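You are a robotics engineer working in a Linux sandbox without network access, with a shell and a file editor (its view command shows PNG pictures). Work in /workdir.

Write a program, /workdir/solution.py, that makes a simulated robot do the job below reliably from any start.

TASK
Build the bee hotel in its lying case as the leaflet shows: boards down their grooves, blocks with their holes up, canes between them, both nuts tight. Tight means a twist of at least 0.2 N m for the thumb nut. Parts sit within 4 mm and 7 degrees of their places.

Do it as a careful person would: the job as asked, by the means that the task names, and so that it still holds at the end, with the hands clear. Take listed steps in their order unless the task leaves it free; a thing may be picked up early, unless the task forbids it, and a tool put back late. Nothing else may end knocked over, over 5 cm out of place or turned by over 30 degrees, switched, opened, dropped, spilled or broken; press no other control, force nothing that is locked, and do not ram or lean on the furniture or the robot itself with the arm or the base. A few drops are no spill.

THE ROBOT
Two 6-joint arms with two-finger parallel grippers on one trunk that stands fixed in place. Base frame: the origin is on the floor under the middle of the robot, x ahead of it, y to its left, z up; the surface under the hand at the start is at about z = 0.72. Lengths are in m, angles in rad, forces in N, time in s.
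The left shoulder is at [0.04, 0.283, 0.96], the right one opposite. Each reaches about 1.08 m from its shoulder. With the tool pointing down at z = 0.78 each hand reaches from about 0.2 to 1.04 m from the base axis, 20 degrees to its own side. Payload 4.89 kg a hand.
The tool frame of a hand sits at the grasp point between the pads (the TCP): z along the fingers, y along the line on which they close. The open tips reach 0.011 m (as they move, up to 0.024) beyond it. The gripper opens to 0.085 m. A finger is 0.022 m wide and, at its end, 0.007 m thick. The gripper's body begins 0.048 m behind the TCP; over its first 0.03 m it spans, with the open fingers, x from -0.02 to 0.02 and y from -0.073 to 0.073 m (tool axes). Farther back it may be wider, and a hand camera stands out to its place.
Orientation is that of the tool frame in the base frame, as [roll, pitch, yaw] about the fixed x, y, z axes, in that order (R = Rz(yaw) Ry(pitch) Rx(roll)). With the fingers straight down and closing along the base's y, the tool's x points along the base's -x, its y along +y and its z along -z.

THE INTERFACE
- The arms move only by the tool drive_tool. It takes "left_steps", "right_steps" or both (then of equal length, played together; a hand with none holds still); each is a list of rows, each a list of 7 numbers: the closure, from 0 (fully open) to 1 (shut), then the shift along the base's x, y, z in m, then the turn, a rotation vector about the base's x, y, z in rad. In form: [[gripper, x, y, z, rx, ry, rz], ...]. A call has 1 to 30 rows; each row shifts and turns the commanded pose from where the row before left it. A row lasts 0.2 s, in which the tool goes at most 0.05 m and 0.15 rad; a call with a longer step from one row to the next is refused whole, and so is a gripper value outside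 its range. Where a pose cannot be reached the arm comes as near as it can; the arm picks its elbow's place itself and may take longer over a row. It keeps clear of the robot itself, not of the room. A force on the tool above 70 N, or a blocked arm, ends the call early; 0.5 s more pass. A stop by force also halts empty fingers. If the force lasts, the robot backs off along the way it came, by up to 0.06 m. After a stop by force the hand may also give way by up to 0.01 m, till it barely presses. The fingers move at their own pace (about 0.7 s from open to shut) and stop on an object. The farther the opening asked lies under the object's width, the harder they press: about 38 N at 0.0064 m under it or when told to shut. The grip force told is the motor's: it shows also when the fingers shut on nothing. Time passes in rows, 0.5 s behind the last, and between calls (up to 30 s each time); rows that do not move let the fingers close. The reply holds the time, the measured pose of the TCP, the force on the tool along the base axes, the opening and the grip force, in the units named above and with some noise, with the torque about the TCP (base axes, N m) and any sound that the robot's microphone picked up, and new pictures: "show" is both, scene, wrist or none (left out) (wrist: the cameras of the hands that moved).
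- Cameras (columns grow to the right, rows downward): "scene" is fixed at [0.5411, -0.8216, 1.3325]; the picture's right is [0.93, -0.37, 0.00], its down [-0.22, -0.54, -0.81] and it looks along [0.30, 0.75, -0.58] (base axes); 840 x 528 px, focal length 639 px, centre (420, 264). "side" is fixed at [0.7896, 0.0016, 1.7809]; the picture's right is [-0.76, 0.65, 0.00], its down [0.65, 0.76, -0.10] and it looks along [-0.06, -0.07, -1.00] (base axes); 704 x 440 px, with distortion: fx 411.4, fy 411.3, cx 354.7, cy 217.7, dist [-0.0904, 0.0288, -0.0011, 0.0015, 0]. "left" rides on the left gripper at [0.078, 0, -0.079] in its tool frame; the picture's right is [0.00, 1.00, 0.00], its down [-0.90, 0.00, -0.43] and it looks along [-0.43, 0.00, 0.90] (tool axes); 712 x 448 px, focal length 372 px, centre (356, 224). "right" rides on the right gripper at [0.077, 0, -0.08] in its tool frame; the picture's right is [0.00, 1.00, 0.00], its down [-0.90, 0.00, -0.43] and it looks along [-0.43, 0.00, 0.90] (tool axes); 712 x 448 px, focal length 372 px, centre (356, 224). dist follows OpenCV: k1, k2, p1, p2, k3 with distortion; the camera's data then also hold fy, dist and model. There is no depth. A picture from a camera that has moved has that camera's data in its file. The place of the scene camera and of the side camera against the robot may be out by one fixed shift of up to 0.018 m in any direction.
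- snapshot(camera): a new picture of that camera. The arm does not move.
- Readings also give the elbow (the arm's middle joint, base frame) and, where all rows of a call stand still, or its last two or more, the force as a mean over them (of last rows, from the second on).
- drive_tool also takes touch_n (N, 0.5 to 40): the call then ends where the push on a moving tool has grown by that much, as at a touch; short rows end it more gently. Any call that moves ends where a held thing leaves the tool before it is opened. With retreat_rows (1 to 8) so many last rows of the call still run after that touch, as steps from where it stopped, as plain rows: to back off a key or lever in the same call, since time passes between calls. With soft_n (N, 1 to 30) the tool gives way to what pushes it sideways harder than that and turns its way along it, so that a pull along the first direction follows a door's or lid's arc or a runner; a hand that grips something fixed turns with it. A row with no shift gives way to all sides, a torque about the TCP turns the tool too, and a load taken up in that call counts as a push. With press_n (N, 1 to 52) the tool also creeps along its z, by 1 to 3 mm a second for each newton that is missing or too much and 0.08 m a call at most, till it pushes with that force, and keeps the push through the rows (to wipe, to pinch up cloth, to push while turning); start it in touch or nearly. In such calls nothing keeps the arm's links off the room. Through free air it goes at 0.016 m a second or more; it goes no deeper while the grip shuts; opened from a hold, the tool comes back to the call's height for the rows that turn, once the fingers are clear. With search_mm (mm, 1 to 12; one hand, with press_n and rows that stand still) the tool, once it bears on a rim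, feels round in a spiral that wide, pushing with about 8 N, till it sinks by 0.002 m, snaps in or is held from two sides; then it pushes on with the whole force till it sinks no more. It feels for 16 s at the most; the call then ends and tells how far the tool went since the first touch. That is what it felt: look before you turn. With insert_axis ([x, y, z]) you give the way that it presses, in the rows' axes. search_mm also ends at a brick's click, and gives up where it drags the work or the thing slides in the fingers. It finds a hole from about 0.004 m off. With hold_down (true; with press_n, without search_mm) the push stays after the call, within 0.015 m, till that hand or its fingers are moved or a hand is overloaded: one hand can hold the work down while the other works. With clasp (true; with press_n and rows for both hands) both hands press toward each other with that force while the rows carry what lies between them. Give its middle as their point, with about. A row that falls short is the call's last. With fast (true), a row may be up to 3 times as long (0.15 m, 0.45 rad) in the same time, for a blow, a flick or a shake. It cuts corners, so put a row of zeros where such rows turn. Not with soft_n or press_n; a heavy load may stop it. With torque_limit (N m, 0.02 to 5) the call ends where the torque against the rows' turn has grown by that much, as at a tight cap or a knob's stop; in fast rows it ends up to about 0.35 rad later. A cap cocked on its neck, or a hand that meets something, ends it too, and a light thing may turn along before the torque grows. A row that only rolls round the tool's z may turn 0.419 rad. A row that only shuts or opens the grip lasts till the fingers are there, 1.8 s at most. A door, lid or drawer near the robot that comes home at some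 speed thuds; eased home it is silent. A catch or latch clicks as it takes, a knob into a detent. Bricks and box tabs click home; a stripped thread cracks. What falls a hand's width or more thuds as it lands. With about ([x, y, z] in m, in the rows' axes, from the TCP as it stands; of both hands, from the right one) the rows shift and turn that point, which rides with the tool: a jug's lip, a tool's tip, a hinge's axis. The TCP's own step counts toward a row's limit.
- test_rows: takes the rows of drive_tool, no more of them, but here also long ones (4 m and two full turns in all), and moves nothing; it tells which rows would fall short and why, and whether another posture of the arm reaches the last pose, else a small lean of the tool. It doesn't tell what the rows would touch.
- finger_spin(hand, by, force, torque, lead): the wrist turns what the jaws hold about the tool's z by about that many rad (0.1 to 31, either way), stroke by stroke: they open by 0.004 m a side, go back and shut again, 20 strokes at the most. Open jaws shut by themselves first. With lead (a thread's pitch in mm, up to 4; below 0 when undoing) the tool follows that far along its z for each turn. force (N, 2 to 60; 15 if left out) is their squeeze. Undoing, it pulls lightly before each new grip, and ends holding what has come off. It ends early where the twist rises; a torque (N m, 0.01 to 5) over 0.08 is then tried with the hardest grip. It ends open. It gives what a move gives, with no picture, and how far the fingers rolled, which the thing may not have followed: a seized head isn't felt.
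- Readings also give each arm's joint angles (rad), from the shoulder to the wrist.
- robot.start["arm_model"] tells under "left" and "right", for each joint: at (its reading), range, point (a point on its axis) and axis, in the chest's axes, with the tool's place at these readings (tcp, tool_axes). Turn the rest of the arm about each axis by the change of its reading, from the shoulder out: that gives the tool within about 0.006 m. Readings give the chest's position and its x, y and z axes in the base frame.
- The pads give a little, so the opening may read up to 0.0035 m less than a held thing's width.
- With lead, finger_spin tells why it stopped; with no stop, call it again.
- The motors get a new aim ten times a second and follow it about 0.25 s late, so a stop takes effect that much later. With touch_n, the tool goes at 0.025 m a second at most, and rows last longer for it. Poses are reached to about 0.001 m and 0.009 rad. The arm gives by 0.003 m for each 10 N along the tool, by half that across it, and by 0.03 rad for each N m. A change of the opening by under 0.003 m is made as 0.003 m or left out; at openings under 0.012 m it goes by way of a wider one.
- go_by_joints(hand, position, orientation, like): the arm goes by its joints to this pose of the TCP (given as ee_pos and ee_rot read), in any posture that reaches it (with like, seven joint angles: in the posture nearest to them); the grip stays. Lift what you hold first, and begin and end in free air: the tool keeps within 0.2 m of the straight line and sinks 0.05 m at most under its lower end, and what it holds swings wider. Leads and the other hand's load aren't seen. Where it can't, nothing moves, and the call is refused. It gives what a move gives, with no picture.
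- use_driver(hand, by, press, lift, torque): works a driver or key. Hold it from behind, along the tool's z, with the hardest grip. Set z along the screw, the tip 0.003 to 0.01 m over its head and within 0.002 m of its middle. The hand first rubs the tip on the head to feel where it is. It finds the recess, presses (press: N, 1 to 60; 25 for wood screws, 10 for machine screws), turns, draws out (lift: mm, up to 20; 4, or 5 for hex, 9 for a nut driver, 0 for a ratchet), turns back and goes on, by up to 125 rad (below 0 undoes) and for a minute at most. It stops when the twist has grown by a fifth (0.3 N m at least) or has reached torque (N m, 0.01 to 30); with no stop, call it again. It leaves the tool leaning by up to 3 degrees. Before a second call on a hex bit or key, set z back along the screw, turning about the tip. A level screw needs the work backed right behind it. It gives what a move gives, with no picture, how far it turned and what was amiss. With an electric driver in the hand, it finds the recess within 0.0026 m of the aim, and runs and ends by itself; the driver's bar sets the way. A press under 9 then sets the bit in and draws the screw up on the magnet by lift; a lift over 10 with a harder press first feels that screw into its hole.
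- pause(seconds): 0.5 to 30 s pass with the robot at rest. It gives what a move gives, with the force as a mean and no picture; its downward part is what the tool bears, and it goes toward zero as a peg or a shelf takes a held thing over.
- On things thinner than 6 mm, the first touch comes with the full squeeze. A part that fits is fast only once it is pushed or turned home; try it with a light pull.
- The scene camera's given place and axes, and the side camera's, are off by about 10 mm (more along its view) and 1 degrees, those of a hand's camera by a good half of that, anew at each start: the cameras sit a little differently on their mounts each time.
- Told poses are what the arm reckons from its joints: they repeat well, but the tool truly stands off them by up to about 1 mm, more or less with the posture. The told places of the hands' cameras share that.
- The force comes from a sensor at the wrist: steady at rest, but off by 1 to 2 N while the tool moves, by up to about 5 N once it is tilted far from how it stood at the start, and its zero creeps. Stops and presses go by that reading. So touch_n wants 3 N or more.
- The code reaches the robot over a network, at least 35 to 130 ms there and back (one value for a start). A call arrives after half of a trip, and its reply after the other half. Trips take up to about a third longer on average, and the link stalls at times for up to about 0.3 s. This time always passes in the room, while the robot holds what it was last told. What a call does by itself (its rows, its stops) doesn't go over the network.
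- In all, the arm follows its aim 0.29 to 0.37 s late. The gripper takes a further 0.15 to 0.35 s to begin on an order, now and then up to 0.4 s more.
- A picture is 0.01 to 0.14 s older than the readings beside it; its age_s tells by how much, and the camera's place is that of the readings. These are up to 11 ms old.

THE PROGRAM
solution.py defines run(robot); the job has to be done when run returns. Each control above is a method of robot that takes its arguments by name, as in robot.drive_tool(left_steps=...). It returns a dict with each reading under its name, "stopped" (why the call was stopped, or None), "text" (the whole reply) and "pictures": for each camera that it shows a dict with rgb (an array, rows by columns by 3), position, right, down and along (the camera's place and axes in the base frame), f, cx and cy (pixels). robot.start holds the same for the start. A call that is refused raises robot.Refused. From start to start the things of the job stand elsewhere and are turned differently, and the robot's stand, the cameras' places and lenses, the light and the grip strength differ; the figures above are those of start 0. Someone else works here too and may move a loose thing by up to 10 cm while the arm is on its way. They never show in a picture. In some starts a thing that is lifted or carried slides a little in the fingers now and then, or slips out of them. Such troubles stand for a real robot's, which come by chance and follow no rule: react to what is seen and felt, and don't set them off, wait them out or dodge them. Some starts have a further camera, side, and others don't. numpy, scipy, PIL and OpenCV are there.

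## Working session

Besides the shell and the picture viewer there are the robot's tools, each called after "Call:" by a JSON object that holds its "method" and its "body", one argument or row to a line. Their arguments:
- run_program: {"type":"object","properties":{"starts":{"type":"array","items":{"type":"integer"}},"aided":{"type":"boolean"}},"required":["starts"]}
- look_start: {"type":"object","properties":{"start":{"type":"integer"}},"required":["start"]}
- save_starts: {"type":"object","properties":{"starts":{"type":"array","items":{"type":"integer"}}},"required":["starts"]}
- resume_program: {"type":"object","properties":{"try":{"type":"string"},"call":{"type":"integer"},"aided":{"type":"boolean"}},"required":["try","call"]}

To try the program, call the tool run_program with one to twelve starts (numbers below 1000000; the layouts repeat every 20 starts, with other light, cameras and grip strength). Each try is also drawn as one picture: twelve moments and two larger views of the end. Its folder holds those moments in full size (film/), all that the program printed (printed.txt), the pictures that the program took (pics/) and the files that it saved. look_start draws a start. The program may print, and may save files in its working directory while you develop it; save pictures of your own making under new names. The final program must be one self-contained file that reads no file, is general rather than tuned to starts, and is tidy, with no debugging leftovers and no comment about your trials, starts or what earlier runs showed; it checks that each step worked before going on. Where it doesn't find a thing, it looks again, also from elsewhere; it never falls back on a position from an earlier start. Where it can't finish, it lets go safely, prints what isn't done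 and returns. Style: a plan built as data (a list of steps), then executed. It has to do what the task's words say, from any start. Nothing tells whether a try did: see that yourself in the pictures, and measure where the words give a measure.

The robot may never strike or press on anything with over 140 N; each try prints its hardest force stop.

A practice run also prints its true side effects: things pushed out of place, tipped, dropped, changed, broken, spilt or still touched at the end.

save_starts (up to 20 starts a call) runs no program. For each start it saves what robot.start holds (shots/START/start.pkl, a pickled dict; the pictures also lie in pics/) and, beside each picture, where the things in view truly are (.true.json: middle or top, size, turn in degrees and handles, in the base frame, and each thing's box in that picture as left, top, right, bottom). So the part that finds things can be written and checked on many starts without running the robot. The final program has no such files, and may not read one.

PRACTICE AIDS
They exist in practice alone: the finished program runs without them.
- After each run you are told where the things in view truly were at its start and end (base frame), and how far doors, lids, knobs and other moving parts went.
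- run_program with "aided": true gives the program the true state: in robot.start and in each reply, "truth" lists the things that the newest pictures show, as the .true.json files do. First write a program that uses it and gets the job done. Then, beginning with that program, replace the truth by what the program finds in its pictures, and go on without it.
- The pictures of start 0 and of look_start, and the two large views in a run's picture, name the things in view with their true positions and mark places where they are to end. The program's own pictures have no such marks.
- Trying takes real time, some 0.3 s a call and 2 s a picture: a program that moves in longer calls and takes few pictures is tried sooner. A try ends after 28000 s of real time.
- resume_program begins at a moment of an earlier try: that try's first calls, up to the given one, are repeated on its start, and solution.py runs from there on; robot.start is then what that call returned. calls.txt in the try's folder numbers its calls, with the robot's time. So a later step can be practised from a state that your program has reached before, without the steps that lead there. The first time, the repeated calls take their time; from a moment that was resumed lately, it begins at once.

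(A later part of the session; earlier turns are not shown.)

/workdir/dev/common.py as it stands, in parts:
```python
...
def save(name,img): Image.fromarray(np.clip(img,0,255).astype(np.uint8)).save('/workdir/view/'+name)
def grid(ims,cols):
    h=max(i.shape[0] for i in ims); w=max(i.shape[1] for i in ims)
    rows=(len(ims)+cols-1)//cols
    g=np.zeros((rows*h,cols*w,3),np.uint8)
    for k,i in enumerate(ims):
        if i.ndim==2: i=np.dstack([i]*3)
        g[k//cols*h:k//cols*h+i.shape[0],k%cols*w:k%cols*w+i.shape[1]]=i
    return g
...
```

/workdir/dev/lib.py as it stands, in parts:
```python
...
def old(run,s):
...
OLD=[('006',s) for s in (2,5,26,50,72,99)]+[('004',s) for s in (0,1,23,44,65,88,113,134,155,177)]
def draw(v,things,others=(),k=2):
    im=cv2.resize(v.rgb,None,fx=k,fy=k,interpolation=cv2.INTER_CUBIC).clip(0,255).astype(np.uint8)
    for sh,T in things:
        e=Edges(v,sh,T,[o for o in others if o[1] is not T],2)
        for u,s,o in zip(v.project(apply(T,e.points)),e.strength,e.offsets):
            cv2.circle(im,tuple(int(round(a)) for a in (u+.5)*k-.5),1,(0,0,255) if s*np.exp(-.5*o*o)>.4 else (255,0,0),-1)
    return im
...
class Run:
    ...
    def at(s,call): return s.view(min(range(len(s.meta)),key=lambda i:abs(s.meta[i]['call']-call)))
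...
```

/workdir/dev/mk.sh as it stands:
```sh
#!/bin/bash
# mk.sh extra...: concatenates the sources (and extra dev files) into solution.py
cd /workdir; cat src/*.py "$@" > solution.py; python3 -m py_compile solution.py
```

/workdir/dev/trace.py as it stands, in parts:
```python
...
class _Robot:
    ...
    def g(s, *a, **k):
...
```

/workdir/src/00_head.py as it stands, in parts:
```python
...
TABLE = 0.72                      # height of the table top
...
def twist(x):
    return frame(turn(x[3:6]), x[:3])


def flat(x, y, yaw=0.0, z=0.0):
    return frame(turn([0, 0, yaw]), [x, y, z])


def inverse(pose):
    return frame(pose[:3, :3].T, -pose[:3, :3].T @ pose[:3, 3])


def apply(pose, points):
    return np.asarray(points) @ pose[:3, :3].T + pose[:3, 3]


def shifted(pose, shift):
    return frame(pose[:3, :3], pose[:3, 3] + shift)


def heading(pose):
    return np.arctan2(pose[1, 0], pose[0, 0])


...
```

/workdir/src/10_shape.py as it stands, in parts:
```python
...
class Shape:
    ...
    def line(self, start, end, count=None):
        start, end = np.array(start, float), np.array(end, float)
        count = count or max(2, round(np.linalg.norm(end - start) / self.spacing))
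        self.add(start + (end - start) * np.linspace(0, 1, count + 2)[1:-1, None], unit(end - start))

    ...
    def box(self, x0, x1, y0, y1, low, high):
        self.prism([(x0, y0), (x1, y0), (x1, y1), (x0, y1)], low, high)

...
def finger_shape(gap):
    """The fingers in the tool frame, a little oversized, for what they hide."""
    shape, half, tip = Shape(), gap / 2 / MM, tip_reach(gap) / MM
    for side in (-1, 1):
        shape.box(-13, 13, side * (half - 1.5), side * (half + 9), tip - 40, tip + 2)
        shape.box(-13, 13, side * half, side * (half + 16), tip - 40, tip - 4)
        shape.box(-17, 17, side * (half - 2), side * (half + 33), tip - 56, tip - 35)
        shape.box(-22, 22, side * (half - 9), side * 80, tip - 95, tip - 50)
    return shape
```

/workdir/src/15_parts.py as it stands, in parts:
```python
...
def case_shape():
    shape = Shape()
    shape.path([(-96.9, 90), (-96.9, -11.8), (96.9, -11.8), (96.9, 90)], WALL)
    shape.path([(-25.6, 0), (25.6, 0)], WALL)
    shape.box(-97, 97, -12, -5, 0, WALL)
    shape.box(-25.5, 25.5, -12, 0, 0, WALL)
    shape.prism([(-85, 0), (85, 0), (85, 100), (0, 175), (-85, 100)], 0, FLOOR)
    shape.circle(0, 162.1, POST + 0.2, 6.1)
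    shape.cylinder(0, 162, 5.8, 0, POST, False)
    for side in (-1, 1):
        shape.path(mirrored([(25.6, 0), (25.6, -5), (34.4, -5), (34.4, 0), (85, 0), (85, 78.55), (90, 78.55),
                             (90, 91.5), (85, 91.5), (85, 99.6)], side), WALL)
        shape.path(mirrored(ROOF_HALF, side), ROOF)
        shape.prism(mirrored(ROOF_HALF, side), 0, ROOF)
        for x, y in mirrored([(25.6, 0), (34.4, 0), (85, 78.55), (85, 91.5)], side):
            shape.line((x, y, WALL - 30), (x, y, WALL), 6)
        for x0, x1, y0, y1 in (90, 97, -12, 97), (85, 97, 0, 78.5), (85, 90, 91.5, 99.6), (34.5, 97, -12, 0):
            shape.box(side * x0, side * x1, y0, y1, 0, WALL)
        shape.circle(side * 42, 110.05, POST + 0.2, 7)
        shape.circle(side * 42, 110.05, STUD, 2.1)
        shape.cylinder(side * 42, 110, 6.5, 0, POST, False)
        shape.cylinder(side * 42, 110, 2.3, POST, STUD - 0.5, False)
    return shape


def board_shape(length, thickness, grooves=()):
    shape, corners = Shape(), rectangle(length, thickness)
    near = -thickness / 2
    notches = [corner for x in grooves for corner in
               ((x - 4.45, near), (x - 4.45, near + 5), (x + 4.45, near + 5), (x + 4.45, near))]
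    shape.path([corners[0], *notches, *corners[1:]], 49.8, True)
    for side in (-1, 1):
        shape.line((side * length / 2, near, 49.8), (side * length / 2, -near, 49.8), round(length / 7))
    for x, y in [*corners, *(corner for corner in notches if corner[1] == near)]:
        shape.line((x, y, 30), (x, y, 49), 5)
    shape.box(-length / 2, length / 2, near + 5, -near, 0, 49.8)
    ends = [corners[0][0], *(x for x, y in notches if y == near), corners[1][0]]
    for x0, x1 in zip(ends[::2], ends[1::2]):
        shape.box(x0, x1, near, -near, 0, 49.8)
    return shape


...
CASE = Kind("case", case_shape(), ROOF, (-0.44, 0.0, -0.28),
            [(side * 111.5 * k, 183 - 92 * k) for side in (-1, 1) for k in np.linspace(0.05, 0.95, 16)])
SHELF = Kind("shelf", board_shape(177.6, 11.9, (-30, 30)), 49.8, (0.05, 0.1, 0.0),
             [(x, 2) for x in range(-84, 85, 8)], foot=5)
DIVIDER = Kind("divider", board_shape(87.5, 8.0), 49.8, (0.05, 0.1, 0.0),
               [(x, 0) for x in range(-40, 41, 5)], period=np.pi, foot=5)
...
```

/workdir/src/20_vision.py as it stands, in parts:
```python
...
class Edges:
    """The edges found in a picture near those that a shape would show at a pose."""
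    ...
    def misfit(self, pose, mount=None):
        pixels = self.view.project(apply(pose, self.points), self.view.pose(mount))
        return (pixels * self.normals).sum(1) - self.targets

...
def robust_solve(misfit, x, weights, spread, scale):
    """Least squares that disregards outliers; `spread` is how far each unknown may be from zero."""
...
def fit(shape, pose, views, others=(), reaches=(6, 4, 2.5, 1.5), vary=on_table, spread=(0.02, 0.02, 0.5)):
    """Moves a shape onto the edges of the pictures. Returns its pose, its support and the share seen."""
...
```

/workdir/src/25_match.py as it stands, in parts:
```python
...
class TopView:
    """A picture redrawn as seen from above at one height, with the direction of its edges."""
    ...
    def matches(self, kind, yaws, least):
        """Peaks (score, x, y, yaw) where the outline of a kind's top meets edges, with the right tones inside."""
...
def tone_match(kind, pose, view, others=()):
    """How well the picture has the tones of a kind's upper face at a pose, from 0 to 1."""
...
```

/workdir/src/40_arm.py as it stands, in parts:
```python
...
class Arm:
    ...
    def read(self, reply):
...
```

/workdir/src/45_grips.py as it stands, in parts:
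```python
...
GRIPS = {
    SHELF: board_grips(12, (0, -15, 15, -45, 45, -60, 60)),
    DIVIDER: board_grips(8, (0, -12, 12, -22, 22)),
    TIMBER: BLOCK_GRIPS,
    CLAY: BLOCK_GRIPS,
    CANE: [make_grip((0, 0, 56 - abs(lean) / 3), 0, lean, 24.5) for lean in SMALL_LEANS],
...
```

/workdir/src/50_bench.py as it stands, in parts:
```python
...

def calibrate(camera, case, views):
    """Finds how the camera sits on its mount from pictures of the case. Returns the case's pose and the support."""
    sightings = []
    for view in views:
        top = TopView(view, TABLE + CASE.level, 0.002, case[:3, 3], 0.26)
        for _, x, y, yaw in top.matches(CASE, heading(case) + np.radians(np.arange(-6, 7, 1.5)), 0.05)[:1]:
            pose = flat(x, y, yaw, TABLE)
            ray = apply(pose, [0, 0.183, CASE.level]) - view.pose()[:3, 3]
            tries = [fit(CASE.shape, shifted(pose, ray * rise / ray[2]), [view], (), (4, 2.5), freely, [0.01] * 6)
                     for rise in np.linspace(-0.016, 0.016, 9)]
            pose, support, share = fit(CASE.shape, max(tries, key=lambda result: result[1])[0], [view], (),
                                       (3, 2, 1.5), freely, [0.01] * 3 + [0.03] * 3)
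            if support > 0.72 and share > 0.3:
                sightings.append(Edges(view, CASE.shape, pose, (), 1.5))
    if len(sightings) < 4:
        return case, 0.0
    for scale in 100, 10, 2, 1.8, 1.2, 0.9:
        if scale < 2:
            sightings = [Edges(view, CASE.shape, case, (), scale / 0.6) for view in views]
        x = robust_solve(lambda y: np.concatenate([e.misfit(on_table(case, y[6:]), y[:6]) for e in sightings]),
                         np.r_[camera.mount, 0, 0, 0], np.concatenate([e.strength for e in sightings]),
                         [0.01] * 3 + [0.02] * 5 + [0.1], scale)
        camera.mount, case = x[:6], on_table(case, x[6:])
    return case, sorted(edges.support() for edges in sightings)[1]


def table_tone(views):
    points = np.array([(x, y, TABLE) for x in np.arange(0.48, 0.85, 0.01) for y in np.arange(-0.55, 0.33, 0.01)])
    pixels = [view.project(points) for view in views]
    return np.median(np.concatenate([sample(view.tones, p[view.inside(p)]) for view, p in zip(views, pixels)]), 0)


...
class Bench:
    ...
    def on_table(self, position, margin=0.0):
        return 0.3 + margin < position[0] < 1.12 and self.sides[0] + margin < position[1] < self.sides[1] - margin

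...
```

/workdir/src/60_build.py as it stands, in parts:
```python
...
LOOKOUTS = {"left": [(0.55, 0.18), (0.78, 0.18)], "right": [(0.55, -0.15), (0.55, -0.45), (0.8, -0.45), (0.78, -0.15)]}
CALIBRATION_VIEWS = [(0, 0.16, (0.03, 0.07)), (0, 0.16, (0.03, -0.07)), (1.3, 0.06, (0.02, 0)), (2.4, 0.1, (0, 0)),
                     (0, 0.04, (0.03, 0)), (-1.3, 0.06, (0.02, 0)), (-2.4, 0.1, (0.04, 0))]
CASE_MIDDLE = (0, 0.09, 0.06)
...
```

```bash
cd /workdir && python3 - <<'E'
p='src/50_bench.py'; s=open(p).read()
a=s.index('def calibrate('); b=s.index('def table_tone')
s=s[:a]+'''def sight_case(case, view, rises):
    """The case's edges in a picture of a camera that may sit too high or too low by one of `rises`, or None."""
    top = TopView(view, TABLE + CASE.level, 0.002, case[:3, 3], 0.26)
    found = top.matches(CASE, heading(case) + np.radians(np.arange(-6, 7, 1.5)), 0.1)
    tries = []
    for pose in [case, *(flat(x, y, yaw, TABLE) for _, x, y, yaw in found[:1])]:
        ray = apply(pose, [0, 0.183, CASE.level]) - view.pose()[:3, 3]
        tries += [fit(CASE.shape, shifted(pose, ray * rise / ray[2]), [view], (), (6, 4, 2.5), freely, [0.01] * 6)
                  for rise in rises]
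    pose, support, share = fit(CASE.shape, max(tries, key=lambda result: result[1])[0], [view], (),
                               (3, 2, 1.5), freely, [0.01] * 3 + [0.03] * 3)
    return Edges(view, CASE.shape, pose, (), 1.5) if support > 0.72 and share > 0.3 else None


def calibrate(camera, case, views):
    """Finds how the camera sits on its mount from pictures of the case. Returns the case's pose and the support."""
    def adjusted(sightings, scales):
        x = np.r_[camera.mount, 0, 0, 0]
        for scale in scales:
            x = robust_solve(lambda y: np.concatenate([e.misfit(on_table(case, y[6:]), y[:6]) for e in sightings]), x,
                             np.concatenate([e.strength for e in sightings]), [0.01] * 5 + [0.02] * 3 + [0.1], scale)
        camera.mount = x[:6]
        return on_table(case, x[6:])

    sighted = {}
    for view in views * 2:
        if view not in sighted:
            edges = sight_case(case, view, [0] if sighted else np.linspace(-0.027, 0.027, 19))
            if edges is not None:
                sighted[view] = edges
                case = adjusted(sighted.values(), (100, 10, 2))
    if len(sighted) < 4:
        return case, 0.0
    for reach in 3, 2, 1.5:
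        sightings = [Edges(view, CASE.shape, case, (), reach) for view in views]
        case = adjusted(sightings, [0.6 * reach])
    return case, sorted(edges.support() for edges in sightings)[1]


'''+s[b:]
open(p,'w').write(s)
p='src/60_build.py'; s=open(p).read()
s=s.replace('''[(0, 0.16, (0.03, 0.07)), (0, 0.16, (0.03, -0.07)), (1.3, 0.06, (0.02, 0)), (2.4, 0.1, (0, 0)),
                     (0, 0.04, (0.03, 0)), (-1.3, 0.06, (0.02, 0)), (-2.4, 0.1, (0.04, 0))]''','''[(2.4, 0.1, (0, 0)), (1.3, 0.06, (0.02, 0)), (0, 0.14, (0.05, 0.07)), (0, 0.05, (0.045, 0)),
                     (0, 0.14, (0.05, -0.07)), (-1.3, 0.06, (0.02, 0)), (-2.4, 0.1, (0.02, 0))]''')
open(p,'w').write(s)
E
cd dev; cat > t4.py <<'E'
from lib import *
import sys
def test(n,vs,T):
    cam=vs[0].camera; m0=cam.mount.copy(); cam.mount=np.zeros(6); vs=[vs[i] for i in (3,2,0,4,1,5,6)] if len(vs)==7 else vs; t0=time.time()
    T2,s=calibrate(cam,T,vs); print(n,T2[:2,3],cam.mount*1e3,np.round((cam.mount-m0)*1e3,1),round(s,2),round(time.time()-t0))
if sys.argv[1]=='0':
  for n,i0 in (('007_start10',4),('007_start12',4),('007_start3',13)):
    r=Run(n); cam=r.view(i0).camera; test(n,[r.view(i,cam) for i in range(i0,i0+7)],r.meta[i0]['case'])
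for run,s in OLD[int(sys.argv[1]):6:2]:
    V,C,tr=old(run,s)
    for h in C: test((s,h),[v for v in V if v.hand==h and v.tag=='case'],shifted([t for t in tr if t.kind is CASE][0].pose,[.012,-.008,0]))
E
(python3 t4.py 0 > /tmp/a &  python3 t4.py 1 > /tmp/b; wait); cat /tmp/a /tmp/b
```

```text
007_start10 [ 0.628 -0.072] [-7.482  2.536 -2.284 -2.623 -0.922 -0.206] [-7.5  2.5 -2.3 -2.6 -0.9 -0.2] 0.93 2
007_start12 [ 0.601 -0.129] [ 2.827 -1.751 -1.973  4.194 -8.497 -5.151] [ 2.8 -1.8 -2.   4.2 -8.5 -5.2] 0.89 3
007_start3 [ 0.6   -0.107] [-2.571 -2.313  6.656 -0.032  0.633 -2.608] [-2.6 -2.3  6.7 -0.   0.6 -2.6] 0.86 3
(2, 'left') [ 0.702 -0.122] [ 3.484  4.042 -0.67  -8.684  1.146  7.014] [ 0.3 -0.  -0.  -0.4 -1.5  0.2] 0.87 3
(2, 'right') [ 0.704 -0.122] [-0.823 -1.684 -8.186 -8.7    1.612  6.745] [ 0.1 -0.3 -0.  -1.3 -0.2 -0.2] 0.93 3
(26, 'left') [ 0.716 -0.039] [ 0.574  1.686  4.751 -1.036  4.428  0.537] [ 0.  -0.2 -0.  -0.9  0.2 -1.2] 0.87 2
(26, 'right') [ 0.717 -0.04 ] [-2.967 -9.333  3.344  3.303 12.617  4.606] [-0.  -0.   0.  -0.2  0.1 -0.3] 0.91 2
(72, 'left') [ 0.599 -0.129] [-5.636 -4.952 -3.738  4.024  4.342  0.464] [-0.1 -0.1 -0.  -0.7  0.8 -1.3] 0.9 2
(72, 'right') [ 0.601 -0.129] [ 4.187 -3.447 14.025 -4.089  1.263 -0.294] [ 0.  -0.1 -0.  -0.8 -0.1  0.4] 0.88 2
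(5, 'left') [ 0.67  -0.082] [-3.214 -3.537 11.443 -6.356 -4.954 -0.461] [-0.1  0.2  0.   1.2  0.4  0.4] 0.89 2
(5, 'right') [ 0.669 -0.081] [  5.811  -0.883   9.526   8.502 -10.848   5.662] [ 0.1  0.2  0.   1.3 -0.5  0.5] 0.92 2
(50, 'left') [ 0.628 -0.072] [-1.043 -4.207  3.15  -5.025  5.038 -4.444] [ 0.2 -0.1 -0.  -0.3 -1.2  0.8] 0.92 2
(50, 'right') [ 0.629 -0.071] [-0.853  1.594 -0.93  -4.514  6.789 -4.099] [-0.  -0.   0.  -0.   0.1 -0.3] 0.91 3
(99, 'left') [ 0.645 -0.157] [-3.126 -1.643  4.862  1.436  7.648  5.937] [-0.1  0.1  0.   0.4  0.8 -0.3] 0.9 2
(99, 'right') [ 0.646 -0.159] [-3.797 -9.044  5.942 -1.965 -5.787 -4.233] [ 0.2  0.   0.   0.2 -0.7 -0.6] 0.87 2
```

```bash
cd /workdir && dev/mk.sh dev/trace.py
```

```text
(no output)
```

Call:
{"method": "run_program", "body": {
  "starts": [3,10,12]
}}

```text
start 3: the program ran to its end; ended at 142 s after 66 calls; force stops 0; side effects: none; picture: runs/008_start3/film.png
truly, at the start (base frame, m): hotel case middle [0.688, -0.105, 0.754], turned -88.0 degrees; grooved shelf middle [0.815, 0.148, 0.75], turned -90.0 degrees; divider middle [0.768, 0.208, 0.75], turned -90.0 degrees; divider middle [0.767, 0.088, 0.75], turned -90.0 degrees; timber block middle [0.769, -0.274, 0.752], turned -37.0 degrees; timber block middle [0.828, -0.393, 0.752], turned -134.0 degrees; clay block middle [0.844, -0.224, 0.752], turned -102.0 degrees; clay block middle [0.848, -0.303, 0.752], turned 103.0 degrees; bamboo cane middle [0.634, 0.077, 0.753], turned -63.0 degrees; bamboo cane middle [0.722, 0.087, 0.753], turned -96.0 degrees; bamboo cane middle [0.582, 0.118, 0.753], turned -78.0 degrees; bamboo cane middle [0.706, 0.133, 0.753], turned -76.0 degrees; bamboo cane middle [0.671,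 0.242, 0.753], turned -105.0 degrees; bamboo cane middle [0.717, 0.178, 0.753], turned -86.0 degrees; yellow gable middle [0.606, -0.328, 0.733], turned -81.0 degrees; thumb nut middle [0.815, 0.322, 0.732], turned -109.0 degrees
truly, at the end (base frame, m): hotel case middle [0.688, -0.105, 0.754], turned -88.0 degrees; grooved shelf middle [0.684, -0.106, 0.753], turned -88.0 degrees; divider middle [0.768, 0.208, 0.75], turned -90.0 degrees; divider middle [0.767, 0.088, 0.75], turned -90.0 degrees; timber block middle [0.769, -0.274, 0.752], turned -37.0 degrees; timber block middle [0.828, -0.393, 0.752], turned -134.0 degrees; clay block middle [0.844, -0.224, 0.752], turned -102.0 degrees; clay block middle [0.848, -0.303, 0.752], turned 103.0 degrees; bamboo cane middle [0.634, 0.077, 0.753], turned -63.0 degrees; bamboo cane middle [0.722, 0.087, 0.753], turned -96.0 degrees; bamboo cane middle [0.582, 0.118, 0.753], turned -78.0 degrees; bamboo cane middle [0.706, 0.133, 0.753], turned -76.0 degrees; bamboo cane middle [0.671, 0.242, 0.753], turned -105.0 degrees; bamboo cane middle [0.717, 0.178, 0.753], turned -86.0 degrees; yellow gable middle [0.606, -0.328, 0.733], turned -81.0 degrees; thumb nut middle [0.815, 0.322, 0.732], turned -109.0 degrees
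Not done: left divider - the divider is not between the fingers
troubles ['66:the divider is not between the fingers']

start 10: the program ran to its end; ended at 139 s after 66 calls; force stops 0; side effects: none; picture: runs/008_start10/film.png
truly, at the start (base frame, m): hotel case middle [0.718, -0.067, 0.754], turned -87.0 degrees; grooved shelf middle [0.897, 0.203, 0.75], turned -91.0 degrees; divider middle [0.85, 0.264, 0.75], turned -91.0 degrees; divider middle [0.848, 0.144, 0.75], turned -91.0 degrees; timber block middle [0.815, -0.256, 0.752], turned -73.0 degrees; timber block middle [0.817, -0.334, 0.752], turned -84.0 degrees; clay block middle [0.888, -0.255, 0.752], turned -91.0 degrees; clay block middle [0.875, -0.366, 0.752], turned -94.0 degrees; bamboo cane middle [0.687, 0.093, 0.753], turned -4.0 degrees; bamboo cane middle [0.878, 0.042, 0.753], turned -81.0 degrees; bamboo cane middle [0.633, 0.167, 0.753], turned -114.0 degrees; bamboo cane middle [0.768, 0.124, 0.753], turned -90.0 degrees; bamboo cane middle [0.725, 0.236, 0.753], turned -99.0 degrees; bamboo cane middle [0.781, 0.254, 0.753], turned -59.0 degrees; yellow gable middle [0.653, -0.318, 0.733], turned 29.0 degrees; thumb nut middle [0.853, 0.38, 0.732], turned 51.0 degrees
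truly, at the end (base frame, m): hotel case middle [0.718, -0.063, 0.754], turned -87.0 degrees; grooved shelf middle [0.714, -0.063, 0.781], turned -87.0 degrees; divider middle [0.851, 0.264, 0.75], turned -91.0 degrees; divider middle [0.848, 0.144, 0.75], turned -91.0 degrees; timber block middle [0.815, -0.256, 0.752], turned -73.0 degrees; timber block middle [0.817, -0.334, 0.752], turned -84.0 degrees; clay block middle [0.888, -0.255, 0.752], turned -91.0 degrees; clay block middle [0.875, -0.366, 0.752], turned -94.0 degrees; bamboo cane middle [0.687, 0.093, 0.753], turned -4.0 degrees; bamboo cane middle [0.878, 0.042, 0.753], turned -81.0 degrees; bamboo cane middle [0.633, 0.167, 0.753], turned -114.0 degrees; bamboo cane middle [0.768, 0.124, 0.753], turned -90.0 degrees; bamboo cane middle [0.725, 0.236, 0.753], turned -99.0 degrees; bamboo cane middle [0.781, 0.254, 0.753], turned -59.0 degrees; yellow gable middle [0.653, -0.318, 0.733], turned 29.0 degrees; thumb nut middle [0.853, 0.38, 0.732], turned 51.0 degrees
Not done: left divider - the divider is not between the fingers
troubles ['66:the divider is not between the fingers']

start 12: the program ran to its end; ended at 145 s after 66 calls; force stops 0; side effects: none; picture: runs/008_start12/film.png
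truly, at the start (base frame, m): hotel case middle [0.689, -0.131, 0.754], turned -91.0 degrees; grooved shelf middle [0.836, 0.156, 0.75], turned -99.0 degrees; divider middle [0.798, 0.223, 0.75], turned -99.0 degrees; divider middle [0.779, 0.105, 0.75], turned -99.0 degrees; timber block middle [0.761, -0.31, 0.752], turned -56.0 degrees; timber block middle [0.759, -0.42, 0.752], turned 44.0 degrees; clay block middle [0.86, -0.312, 0.752], turned -90.0 degrees; clay block middle [0.844, -0.385, 0.752], turned -110.0 degrees; bamboo cane middle [0.658, 0.028, 0.753], turned -91.0 degrees; bamboo cane middle [0.629, 0.084, 0.753], turned -77.0 degrees; bamboo cane middle [0.588, 0.133, 0.753], turned -138.0 degrees; bamboo cane middle [0.682, 0.136, 0.753], turned -95.0 degrees; bamboo cane middle [0.584, 0.23, 0.753], turned -87.0 degrees; bamboo cane middle [0.699, 0.207, 0.753], turned -123.0 degrees; yellow gable middle [0.542, -0.377, 0.733], turned -92.0 degrees; thumb nut middle [0.657, 0.354, 0.732], turned -147.0 degrees
truly, at the end (base frame, m): hotel case middle [0.69, -0.131, 0.754], turned -91.0 degrees; grooved shelf middle [0.686, -0.132, 0.753], turned -91.0 degrees; divider middle [0.798, 0.223, 0.75], turned -99.0 degrees; divider middle [0.779, 0.105, 0.75], turned -99.0 degrees; timber block middle [0.761, -0.31, 0.752], turned -56.0 degrees; timber block middle [0.759, -0.42, 0.752], turned 44.0 degrees; clay block middle [0.86, -0.312, 0.752], turned -90.0 degrees; clay block middle [0.844, -0.385, 0.752], turned -110.0 degrees; bamboo cane middle [0.658, 0.028, 0.753], turned -91.0 degrees; bamboo cane middle [0.629, 0.084, 0.753], turned -77.0 degrees; bamboo cane middle [0.588, 0.133, 0.753], turned -138.0 degrees; bamboo cane middle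 [0.682, 0.136, 0.753], turned -95.0 degrees; bamboo cane middle [0.584, 0.23, 0.753], turned -87.0 degrees; bamboo cane middle [0.699, 0.207, 0.753], turned -123.0 degrees; yellow gable middle [0.542, -0.377, 0.733], turned -92.0 degrees; thumb nut middle [0.657, 0.354, 0.732], turned -147.0 degrees
Not done: left divider - no way to take the left divider
troubles ['66:no way to take the left divider']
```

```bash
cd /workdir/runs; sed -n '/get_bearings/,$p' 008_start3/log.txt | cut -c1-330; echo; sed -n '/feel_out/,$p' 008_start10/log.txt | cut -c1-330 | head -14;  sed -n '/get_bearings/p' 008_start12/log.txt;  sed -n '/feel_out/,$p' 008_start12/log.txt | cut -c1-330 | head -16
```

```text
[  42   76.5] get_bearings sides [np.float64(-0.6450000000000002), np.float64(0.4250000000000001)] mounts (-2.8 -2.1 6.7 1.4 1.0 -2.3) (-0.8 1.9 -0.4 -1.4 16.3 -1.1) clay block(848 -304)0.94 clay block(844 -225)0.90 timber block(769 -275)0.90 timber block(828 -394)0.87 cane(635 77)0.85 cane(718 178)0.84 cane(722 86)0.84 cane(582
[  42   76.5] choose ==== shelf: left shelf (815.5 147.4) lean 0 cost -0.18 cpu 0.1
[  43  109.3]   l n10  (814.6 147.3 852.4) err (-0.9 -0.1 -1.4) (-3 4 -3) F (0.4 -0.3 0.7) M (0.05 0.06 0.01) g42.4/0  
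[  44  109.3]   look left
[  44  109.3] track shelf True q0.86 (815.8 148.2 725.0)(-0 -0 -1579) cpu 0.0
[  45  110.8]   l n3  (815.3 147.5 803.6) err (-0.5 -0.7 -1.2) (-3 4 -5) F (0.0 -0.2 0.8) M (0.02 -0.01 0.01) g28.4/0  
[  46  113.1]   l n8 {'touch_n': 5} (815.4 148.1 775.4) err (-0.4 -0.1 -1.4) (-3 4 -5) F (-0.1 -0.5 1.1) M (0.07 0.00 0.00) g28.4/0  
[  47  113.1]   look left
[  47  113.1] track shelf True q0.70 (815.6 148.6 725.0)(-0 -0 -1577) cpu 0.0
[  48  114.8]   l n1  (815.4 148.1 775.4) err (-0.4 -0.1 -1.4) (-3 4 -5) F (0.2 -0.4 1.0) M (0.02 0.00 0.01) g12.0/36  
[  49  116.3]   l n4  (814.9 148.3 800.6) err (-0.9 0.1 -1.2) (-3 4 -5) F (-1.1 0.0 -0.7) M (0.01 -0.16 -0.01) g12.0/36 part (-249.6 222.1 30.2)(-4 -3 -42) 
[  50  117.4]   l n2  (815.2 148.2 852.4) err (-0.6 -0.0 -1.4) (-3 4 -5) F (0.1 0.0 0.0) M (0.00 0.01 0.00) g12.0/36 part (-249.5 222.3 82.0)(-4 -3 -42) 
[  51  120.1]   l n10  (684.5 -105.7 851.1) err (-0.5 -0.4 -1.3) (-5 -1 -3) F (-0.4 0.2 0.1) M (-0.02 -0.05 0.00) g12.0/36 part (0.6 84.5 80.7)(1 -5 -3) 
[  52  120.1]   look left
[  52  120.1] feel_out hand q0.70 (1.0 0.4 50.4)(-0 7 -1) case q0.94 (600.0 -107.1 720.0)(0 -0 -1542) part (0.3 84.9 80.7)(0 2 -1) cpu 0.1
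[  53  121.4]   l n2  (684.7 -105.7 841.2) err (0.1 -0.5 -1.2) (2 -0 -1) F (-0.2 0.2 0.8) M (-0.02 -0.04 0.02) g12.0/36 part (0.3 85.1 70.8)(0 2 -1) 
[  54  123.5]   l n7  (684.7 -105.7 830.8) err (0.1 -0.5 -1.6) (2 -0 -1) F (-0.6 0.1 -0.4) M (-0.01 -0.08 0.01) g12.0/36 part (0.3 85.1 60.4)(0 2 -1) 
[  55  123.5]   look left
[  55  123.5] feel_out hand q0.74 (1.5 0.2 50.4)(-0 15 -2) case q0.93 (599.7 -106.9 720.0)(0 -1 -1543) part (-0.1 85.2 60.4)(0 10 1) cpu 0.1
[  56  124.9]   l n2  (684.2 -105.6 834.7) err (-0.3 -0.4 -1.7) (-1 4 2) F (-0.7 -0.2 -0.3) M (0.05 -0.12 0.01) g12.0/36 part (0.4 84.5 64.3)(-4 -1 2) 
[  57  127.4]   l n9 {'touch_n': 3} (684.3 -105.7 821.9) err (-0.2 -0.4 -1.5) (-3 4 0) F (-0.6 -0.7 0.2) M (0.09 -0.11 0.01) g12.0/36 part (0.6 84.6 51.5)(-4 -3 1) 
[  58  129.9]   l n9 {'touch_n': 8} (684.4 -105.6 780.4) err (-0.1 -0.3 -2.0) (-1 4 1) F (-0.9 0.1 -0.3) M (0.00 -0.14 0.01) g12.0/36 part (0.4 84.7 10.0)(-4 -1 1) 
[  59  131.1]   l n4 {'touch_n': 4} (684.3 -105.7 779.4) err (-0.2 -0.4 3.0) (-1 4 1) F (-0.3 -0.2 0.7) M (0.05 -0.05 0.01) g12.0/36 part (0.5 84.6 9.0)(-4 -1 1) stopped in row 3 (left hand): the force on the tool changed by as much as was asked; the commanded pose now lies on the row's line, as far along as the tool got
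[  60  132.6]   l n1  (684.3 -105.6 779.4) err (-0.2 -0.3 -0.0) (-1 4 2) F (-0.4 0.2 0.4) M (-0.02 -0.07 0.01) g18.1/0 part (0.4 84.6 9.0)(-4 -1 2) 
[  61  134.3]   l n5  (684.6 -105.4 852.6) err (0.1 -0.2 0.2) (-1 4 2) F (-0.4 0.5 0.3) M (-0.08 -0.06 0.00) g18.1/0  
[  61  134.3] choose ==== left divider: left divider (768.5 208.2) lean 0 cost -0.18 cpu 0.4
[  62  137.6]   l n11  (767.6 207.7 853.4) err (-0.9 -0.5 -0.4) (2 2 -0) F (-0.2 -0.2 -0.9) M (0.03 -0.03 -0.01) g37.9/0  
[  63  137.6]   look left
[  63  137.6] track divider True q0.86 (768.3 208.0 725.0)(0 0 1565) cpu 0.0
[  64  139.0]   l n3  (767.9 207.3 804.5) err (-0.4 -0.7 -0.3) (2 2 -3) F (-0.2 0.0 0.4) M (0.00 -0.03 0.00) g23.9/0  
[  65  141.3]   l n8 {'touch_n': 5} (767.8 207.4 775.9) err (-0.5 -0.6 -0.9) (2 2 -3) F (-0.2 0.6 0.8) M (-0.08 -0.03 0.02) g23.9/0  
[  66  141.3]   look left
[  66  141.3] track divider False q0.86 (768.3 208.0 725.0)(0 0 1565) cpu 0.4
[  66  141.3] TROUBLE pick the divider is not between the fingers

[  52  118.5] feel_out hand q0.72 (-3.2 0.3 55.6)(-0 0 -0) case q0.94 (629.6 -72.1 719.9)(-0 0 -1519) part (1.9 85.6 77.9)(2 0 -5) cpu 0.1
[  53  119.5]   l n1  (714.4 -64.0 847.1) err (0.3 0.5 -0.4) (2 -2 -5) F (-0.3 0.0 -0.7) M (-0.01 -0.05 0.01) g12.0/30 part (-0.6 85.5 71.6)(2 2 -5) 
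[  54  121.8]   l n8  (714.7 -64.1 837.3) err (0.7 0.4 -0.2) (2 -2 -5) F (-0.1 -0.1 -0.3) M (0.00 0.00 0.01) g12.0/30 part (-0.5 85.8 61.8)(2 2 -5) 
[  55  121.8]   look left
[  55  121.8] feel_out hand q0.78 (-3.2 0.1 55.9)(-0 2 -1) case q0.94 (629.6 -72.1 720.1)(-0 0 -1519) part (-0.5 85.5 61.3)(2 4 -3) cpu 0.1
[  56  123.3]   l n2  (715.0 -63.5 841.1) err (0.7 0.9 -0.9) (2 -2 -3) F (-0.5 0.1 -0.6) M (-0.03 -0.07 -0.01) g12.0/29 part (-0.9 85.9 65.1)(2 2 -3) 
[  57  125.8]   l n9 {'touch_n': 3} (714.8 -63.5 828.7) err (0.5 0.9 -0.3) (4 -2 -3) F (-0.2 0.2 -0.4) M (-0.03 -0.02 0.02) g12.0/30 part (-1.1 85.7 52.7)(2 4 -3) 
[  58  127.8]   l n9 {'touch_n': 8} (715.0 -64.6 806.7) err (0.7 -0.2 18.7) (9 -2 -4) F (-0.3 -0.5 0.3) M (0.04 -0.09 0.01) g12.0/28 part (-0.2 85.8 30.6)(2 9 -4) stopped in row 7 (left hand): the force on the tool changed by as much as was asked; the commanded pose now lies on the row's line, as far along as the tool got
[  59  129.1]   l n17 {'touch_n': 4} (714.8 -64.3 806.7) err (0.5 0.1 24.7) (2 0 -3) F (-0.2 -0.5 0.0) M (0.01 -0.04 0.01) g12.0/29 part (-0.2 85.5 30.7)(-0 2 -3) stopped in row 4 (left hand): the force on the tool changed by as much as was asked; the commanded pose now lies on the row's line, as far along as the tool got
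[  60  130.4]   l n1  (714.3 -63.4 806.8) err (0.0 1.0 0.2) (2 0 -3) F (-0.6 -0.2 -0.1) M (0.03 -0.09 0.01) g18.0/0 part (-1.1 85.1 30.8)(-0 2 -3) 
[  61  131.9]   l n4  (715.0 -63.6 857.5) err (0.7 0.8 -0.5) (2 0 -3) F (-0.5 0.0 -0.3) M (-0.02 -0.09 0.00) g18.0/0  
[  61  131.9] choose ==== left divider: left divider (851.3 263.2) lean 0 cost -0.42 cpu 0.2
[  62  135.0]   l n11  (852.0 264.1 853.1) err (0.7 0.9 -0.7) (-3 -1 -1) F (-0.5 -0.3 -0.3) M (0.02 -0.10 -0.01) g38.0/0  
[  63  135.0]   look left
[  42   77.9] get_bearings sides [np.float64(-0.6450000000000002), np.float64(0.4250000000000001)] mounts (-6.1 3.7 -16.5 -2.5 1.2 9.3) (3.0 -1.9 -1.8 3.5 -9.4 -3.4) clay block(861 -314)0.85 clay block(846 -386)0.77 timber block(760 -420)0.79 timber block(762 -310)0.76 cane(588 134)0.82 cane(698 208)0.81 cane(583 232)0.81 cane(629 85)0.77 cane(658 29)0.76 cane(684 137)0.74 gable(520 -376)0.88 nut(656 356)0.85 nut(661 -575)0.77 nut(990 -218)0.69 shelf(835 157)0.94 shelf(769 175)0.63 divider(798 224)0.96 divider(778 106)0.93 divider(767 100)0.64 cpu 63.8
[  52  122.1] feel_out hand q0.78 (1.8 -0.5 51.7)(-0 40 -2) case q0.94 (599.9 -127.7 719.9)(0 0 -1590) part (-0.6 85.4 80.1)(4 35 -1) cpu 0.1
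[  53  123.3]   l n1  (685.4 -130.0 843.0) err (-0.0 -0.8 -0.6) (3 -2 -1) F (-0.1 0.2 -0.3) M (-0.04 -0.03 0.01) g12.0/31 part (0.7 85.1 71.4)(2 3 -1) 
[  54  125.5]   l n7  (686.4 -129.7 832.9) err (1.0 -0.5 -0.7) (3 -2 -1) F (0.2 0.3 -0.5) M (-0.05 0.03 0.00) g12.0/31 part (0.4 86.1 61.3)(2 3 -1) 
[  55  125.5]   look left
[  55  125.5] feel_out hand q0.82 (1.8 -0.2 49.8)(-0 26 -3) case q0.93 (600.1 -128.3 719.8)(0 0 -1590) part (-0.1 86.1 63.3)(2 -11 -1) cpu 0.1
[  56  126.8]   l n1  (686.3 -131.1 834.7) err (1.0 -0.7 -0.9) (-2 3 -1) F (-0.6 0.2 -0.7) M (-0.04 -0.08 0.01) g12.0/31 part (0.8 85.8 65.1)(-3 -2 -1) 
[  57  129.5]   l n10 {'touch_n': 3} (686.0 -131.1 824.5) err (0.7 -0.7 1.9) (-2 3 -1) F (-0.4 0.0 -0.4) M (0.02 -0.05 0.04) g12.0/31 part (0.8 85.5 54.9)(-3 -2 -1) stopped in row 10 (left hand): the force on the tool changed by as much as was asked; the commanded pose now lies on the row's line, as far along as the tool got
[  58  130.7]   l n2  (685.9 -131.0 841.8) err (0.6 -0.6 0.2) (-2 3 -1) F (-0.6 -0.1 -0.7) M (0.00 -0.08 -0.02) g12.0/31 part (0.7 85.4 72.2)(-3 -2 -1) 
[  59  133.0]   l n8  (686.0 -130.8 831.5) err (0.7 -0.4 -0.1) (-2 3 -1) F (-0.9 -0.1 -0.5) M (-0.01 -0.14 0.01) g12.0/31 part (0.5 85.5 61.9)(-3 -2 -1) 
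[  60  133.0]   look left
[  60  133.0] feel_out hand q0.82 (0.5 -0.0 50.1)(-1 11 -3) case q0.93 (600.2 -128.3 719.8)(0 0 -1590) part (1.7 85.6 61.6)(-3 -17 -0) cpu 0.1
[  61  134.4]   l n2  (686.0 -131.0 836.1) err (0.7 -1.1 0.2) (-5 -1 -0) F (0.0 -0.1 -0.6) M (-0.01 0.00 -0.01) g12.0/31 part (1.3 85.8 66.2)(1 -5 -0) 
[  62  137.2]   l n10 {'touch_n': 3} (686.0 -130.8 822.9) err (0.7 -0.9 0.0) (-5 -1 2) F (-0.4 -0.2 -0.1) M (0.02 0.01 0.04) g12.0/31 part (1.1 85.8 53.0)(1 -5 2) 
[  63  139.7]   l n9 {'touch_n': 8} (685.8 -130.7 781.6) err (0.5 -0.8 -0.3) (-7 -1 -0) F (-0.4 0.7 0.2) M (-0.13 0.01 -0.04) g12.0/31 part (1.2 85.6 11.7)(1 -7 -0) 
[  64  141.7]   l n5 {'touch_n': 4} (685.7 -131.0 779.0) err (0.4 -1.1 3.1) (4 -2 -0) F (-0.7 0.3 0.0) M (-0.09 -0.07 0.01) g12.0/31 part (0.9 85.6 9.1)(2 4 -0) stopped in row 5 (left hand): the force on the tool changed by as much as was asked; the commanded pose now lies on the row's line, as far along as the tool got
[  65  143.5]   l n1  (685.8 -131.0 779.0) err (0.5 -1.1 0.0) (4 -2 -0) F (-0.4 0.4 0.2) M (-0.07 -0.04 0.02) g18.0/0 part (0.9 85.7 9.1)(2 4 -0) 
```

```bash
cd /workdir/dev; grep -n "track\|look" ../runs/008_start10/log.txt | tail -9 | cut -c1-120; python3 -c "
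from lib import *
r=Run('008_start10'); ims=[]
v=r.at(47); ims.append(draw(v,[(SHELF.shape,[p for n,p in v.m['loose'] if n=='shelf'][0])],k=1))
v=r.at(55); ims.append(draw(v,[(SHELF.shape,v.tool@v.m['held'][1])],k=1))
v=r.at(66); ims.append(draw(v,[(DIVIDER.shape,p) for n,p in v.m['loose'] if n=='divider'],k=1))
ims.append(cv2.resize(np.array(Image.open(sorted(glob.glob(r.dir+'/film/*'))[-1]).convert('RGB')),(712,448)))
save('a.png',grid(ims,2)); print(sorted(glob.glob(r.dir+'/film/*'))[-3:])
"
```

```text
47:[  44  107.7] track shelf True q0.88 (898.0 203.0 725.0)(-0 -0 -1590) cpu 0.0
50:[  47  111.4]   look left
51:[  47  111.4] track shelf True q0.84 (897.9 203.1 725.0)(-0 -0 -1592) cpu 0.0
56:[  52  118.5]   look left
60:[  55  121.8]   look left
70:[  63  135.0]   look left
71:[  63  135.0] track divider True q0.87 (851.3 263.7 725.0)(-0 -0 -1587) cpu 0.0
74:[  66  139.0]   look left
75:[  66  139.0] track divider False q0.87 (851.3 263.7 725.0)(-0 -0 -1587) cpu 0.4
['/workdir/runs/008_start10/film/09_122s.png', '/workdir/runs/008_start10/film/10_137s.png', '/workdir/runs/008_start10/film/11_139s.png']
```

View /workdir/view/a.png

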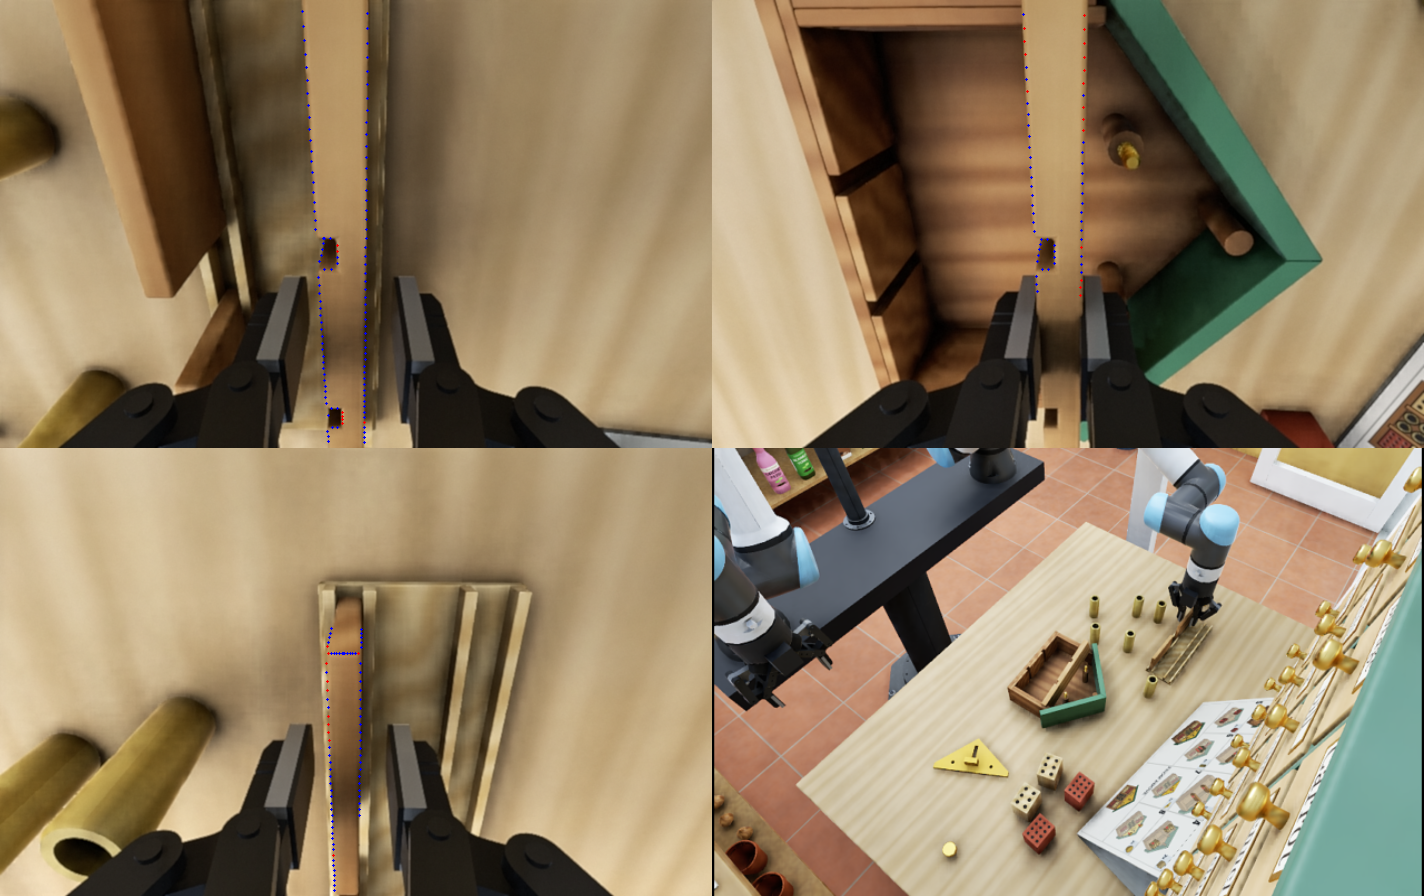

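```bash
cd /workdir/runs; for s in 3 10 12; do grep " l n" 008_start$s/log.txt | sed -E 's/.* l n[0-9]+ +(\{[^}]*\})? *\(([0-9]+)\.[0-9] (-?[0-9]+)\.[0-9] ([0-9]+)\.[0-9]\) err (\([^)]*\) \([^)]*\)).*/\2 \3 \4 \5/' | head -16 > /tmp/e$s; done; paste /tmp/e3 /tmp/e10 /tmp/e12 | column -t -s$'\t'; cd ../dev; python3 -c "
from lib import *
for n in ('008_start10','008_start3'):
  r=Run(n); v=r.at(66); P=min([p for n,p in v.m['loose'] if n=='divider'],key=lambda p:np.linalg.norm(p[:3,3]-v.tool[:3,3]))
  T,s,sh=fit(DIVIDER.shape,P,[v],(),(8,5,3,2)); print(s,sh,tone_match(DIVIDER,T,v),(T[:3,3]-P[:3,3])*1e3,heading(T)-heading(P))
"
```

```text
0.8055101481563166 0.675 0.10591993102134498 [ 0.055 -0.181  0.   ] -0.0014624665716505003
0.8631477378775322 0.6583333333333333 0.10840738754785911 [-0.452  0.879  0.   ] -0.0008786295865874649bash: column: command not found
```

```bash
paste /tmp/e3 /tmp/e10 /tmp/e12
```

```text
380 269 999 (0.1 -0.1 -0.3) (-2 -4 0)	379 270 999 (-0.4 0.4 -0.1) (2 -4 0)	379 270 999 (-0.5 0.1 -0.9) (-2 -3 -1)
549 179 999 (-0.3 -0.1 -0.5) (-1 -0 1)	549 180 1000 (-0.1 0.0 0.1) (-1 0 -1)	550 180 999 (0.2 0.1 -0.5) (1 0 1)
779 180 999 (-0.5 0.4 -0.4) (-1 -0 1)	779 180 1000 (-0.4 0.2 0.1) (-1 0 -1)	780 180 999 (0.1 0.2 -0.6) (1 -0 -2)
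687 -105 878 (-1.3 0.5 -1.1) (-3 -0 4)	718 -65 879 (0.3 1.3 -0.6) (-1 1 -0)	691 -130 878 (0.4 0.6 -1.4) (1 2 -2)
694 -86 839 (0.1 -0.2 -0.6) (-0 -2 1)	723 -47 839 (0.4 0.4 -0.4) (1 3 3)	697 -111 838 (1.1 -0.1 -1.2) (2 -1 3)
731 -170 923 (-0.5 0.1 -0.8) (-2 -1 5)	761 -130 924 (0.5 1.3 0.1) (2 -1 -2)	732 -192 926 (0.9 0.5 -1.0) (-2 -0 1)
732 -105 829 (-1.2 -0.4 -0.5) (-1 -3 4)	764 -66 829 (1.0 1.2 -0.1) (-1 0 -4)	736 -130 829 (1.0 0.3 -0.7) (3 -3 2)
738 -35 919 (-0.7 -0.3 -1.0) (-1 -3 4)	768 3 919 (0.6 1.1 -0.2) (-1 0 -4)	742 -61 919 (1.5 -0.1 -1.0) (3 -3 2)
693 -124 838 (-1.0 -0.1 -1.1) (4 -0 4)	724 -85 839 (0.5 1.3 -0.5) (-0 1 -1)	697 -150 838 (0.7 -0.1 -1.3) (1 -1 5)
673 -119 878 (-1.0 -0.2 -1.2) (1 1 -2)	704 -79 879 (0.8 1.2 -0.8) (-3 0 -2)	676 -144 879 (0.4 0.3 -1.0) (5 -1 0)
814 147 852 (-0.9 -0.1 -1.4) (-3 4 -3)	898 204 853 (0.7 0.9 -0.1) (-3 4 -1)	836 156 852 (1.0 -0.1 -0.9) (-2 2 -3)
815 147 803 (-0.5 -0.7 -1.2) (-3 4 -5)	898 203 803 (0.5 0.7 -0.9) (-3 4 -2)	837 157 804 (1.2 -0.0 -0.6) (-2 2 -4)
815 148 775 (-0.4 -0.1 -1.4) (-3 4 -5)	898 203 776 (0.5 0.5 0.0) (-3 4 -2)	837 156 775 (1.1 -0.2 -1.0) (-2 2 -4)
815 148 775 (-0.4 -0.1 -1.4) (-3 4 -5)	898 203 776 (0.4 0.5 0.0) (-3 4 -2)	836 156 775 (1.0 -0.2 -0.9) (-2 2 -4)
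814 148 800 (-0.9 0.1 -1.2) (-3 4 -5)	898 203 801 (0.4 0.5 -0.8) (-3 4 -2)	836 156 800 (0.8 -0.3 -1.1) (-2 2 -4)
815 148 852 (-0.6 -0.0 -1.4) (-3 4 -5)	898 203 853 (0.5 0.4 -0.5) (-3 4 -2)	836 156 852 (0.8 -0.2 -1.3) (-2 2 -4)
```

```bash
cd /workdir && python3 - <<'E'
p='src/10_shape.py'; s=open(p).read()
a=s.index("        shape.box(-13, 13, side * (half - 1.5)"); b=s.index("    return shape",a)
s=s[:a]+'''        shape.box(-12, 12, side * half, side * (half + 9), tip - 40, tip + 1.5)
        shape.box(-13, 13, side * (half + 3), side * (half + 16), tip - 40, tip - 4)
        shape.box(-17, 17, side * (half + 1), side * (half + 33), tip - 56, tip - 35)
        shape.box(-22, 22, side * (0.8 * half + 2), side * 80, tip - 95, tip - 50)
'''+s[b:]
open(p,'w').write(s)
p='src/15_parts.py'; s=open(p).read()
s=s.replace('''        shape.line((x, y, 30), (x, y, 49), 5)
''','''        shape.line((x, y, 15), (x, y, 49), 8)
''').replace('''round(length / 7))
''','''round(length / 7))
        shape.line((side * length / 2, near, 0), (side * length / 2, -near, 0), 5)
''').replace('''    for x, y in [*corners, *(corner''','''    for start, end in zip(notches, notches[1:]):
        if abs(start[0] - end[0]) < 10:
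            shape.line((*start, 49.8), (*end, 49.8), 6)
    for x, y in [*corners, *(corner''')
open(p,'w').write(s)
E
cd dev; cat > t5.py <<'E'
from lib import *
ims=[]
for n in ('008_start3','008_start10','008_start12'):
    r=Run(n)
    for i,m in enumerate(r.meta):
        if m['held']:
            v=r.view(i); start=inverse(GRIPS[SHELF][7].hold)
            start=min([inverse(g.hold) for g in GRIPS[SHELF] if g.cost==0],key=lambda h:np.abs(h-m['held'][1]).sum())
            T,s,sh=fit(SHELF.shape,v.tool@start,[v],(),(10,6,4,2.5,2),lambda _,x:v.tool@twist(x)@start,(.004,.0003,.004,.002,.05,.002))
            D=inverse(v.tool)@T@inverse(start); print(n,m['call'],round(s,2),D[:3,3]*1e3,Rot.from_matrix(D[:3,:3]).as_rotvec()*1e3)
    ims.append(draw(v,[(SHELF.shape,T)],k=2)[:,540:840])
save('a.png',grid(ims,3))
E
python3 t5.py
```

```text
008_start3 52 0.7 [ 0.739  0.217 -2.046] [-0.03  -2.113  1.346]
008_start3 55 0.72 [ 0.949 -0.067 -2.314] [-0.101 -0.528  1.528]
008_start10 52 0.69 [-2.493  0.413  1.99 ] [ -0.163 -25.269  -2.004]
008_start10 55 0.72 [-0.188  0.58  -0.857] [-0.294  3.457  0.617]
008_start12 52 0.8 [-0.045 -0.365 -0.867] [ 0.019  5.198 -2.963]
008_start12 55 0.78 [-0.423 -0.025 -0.921] [ 0.103  6.562 -4.319]
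008_start12 60 0.79 [-0.194  0.071 -1.502] [-0.763  8.95  -4.479]
```

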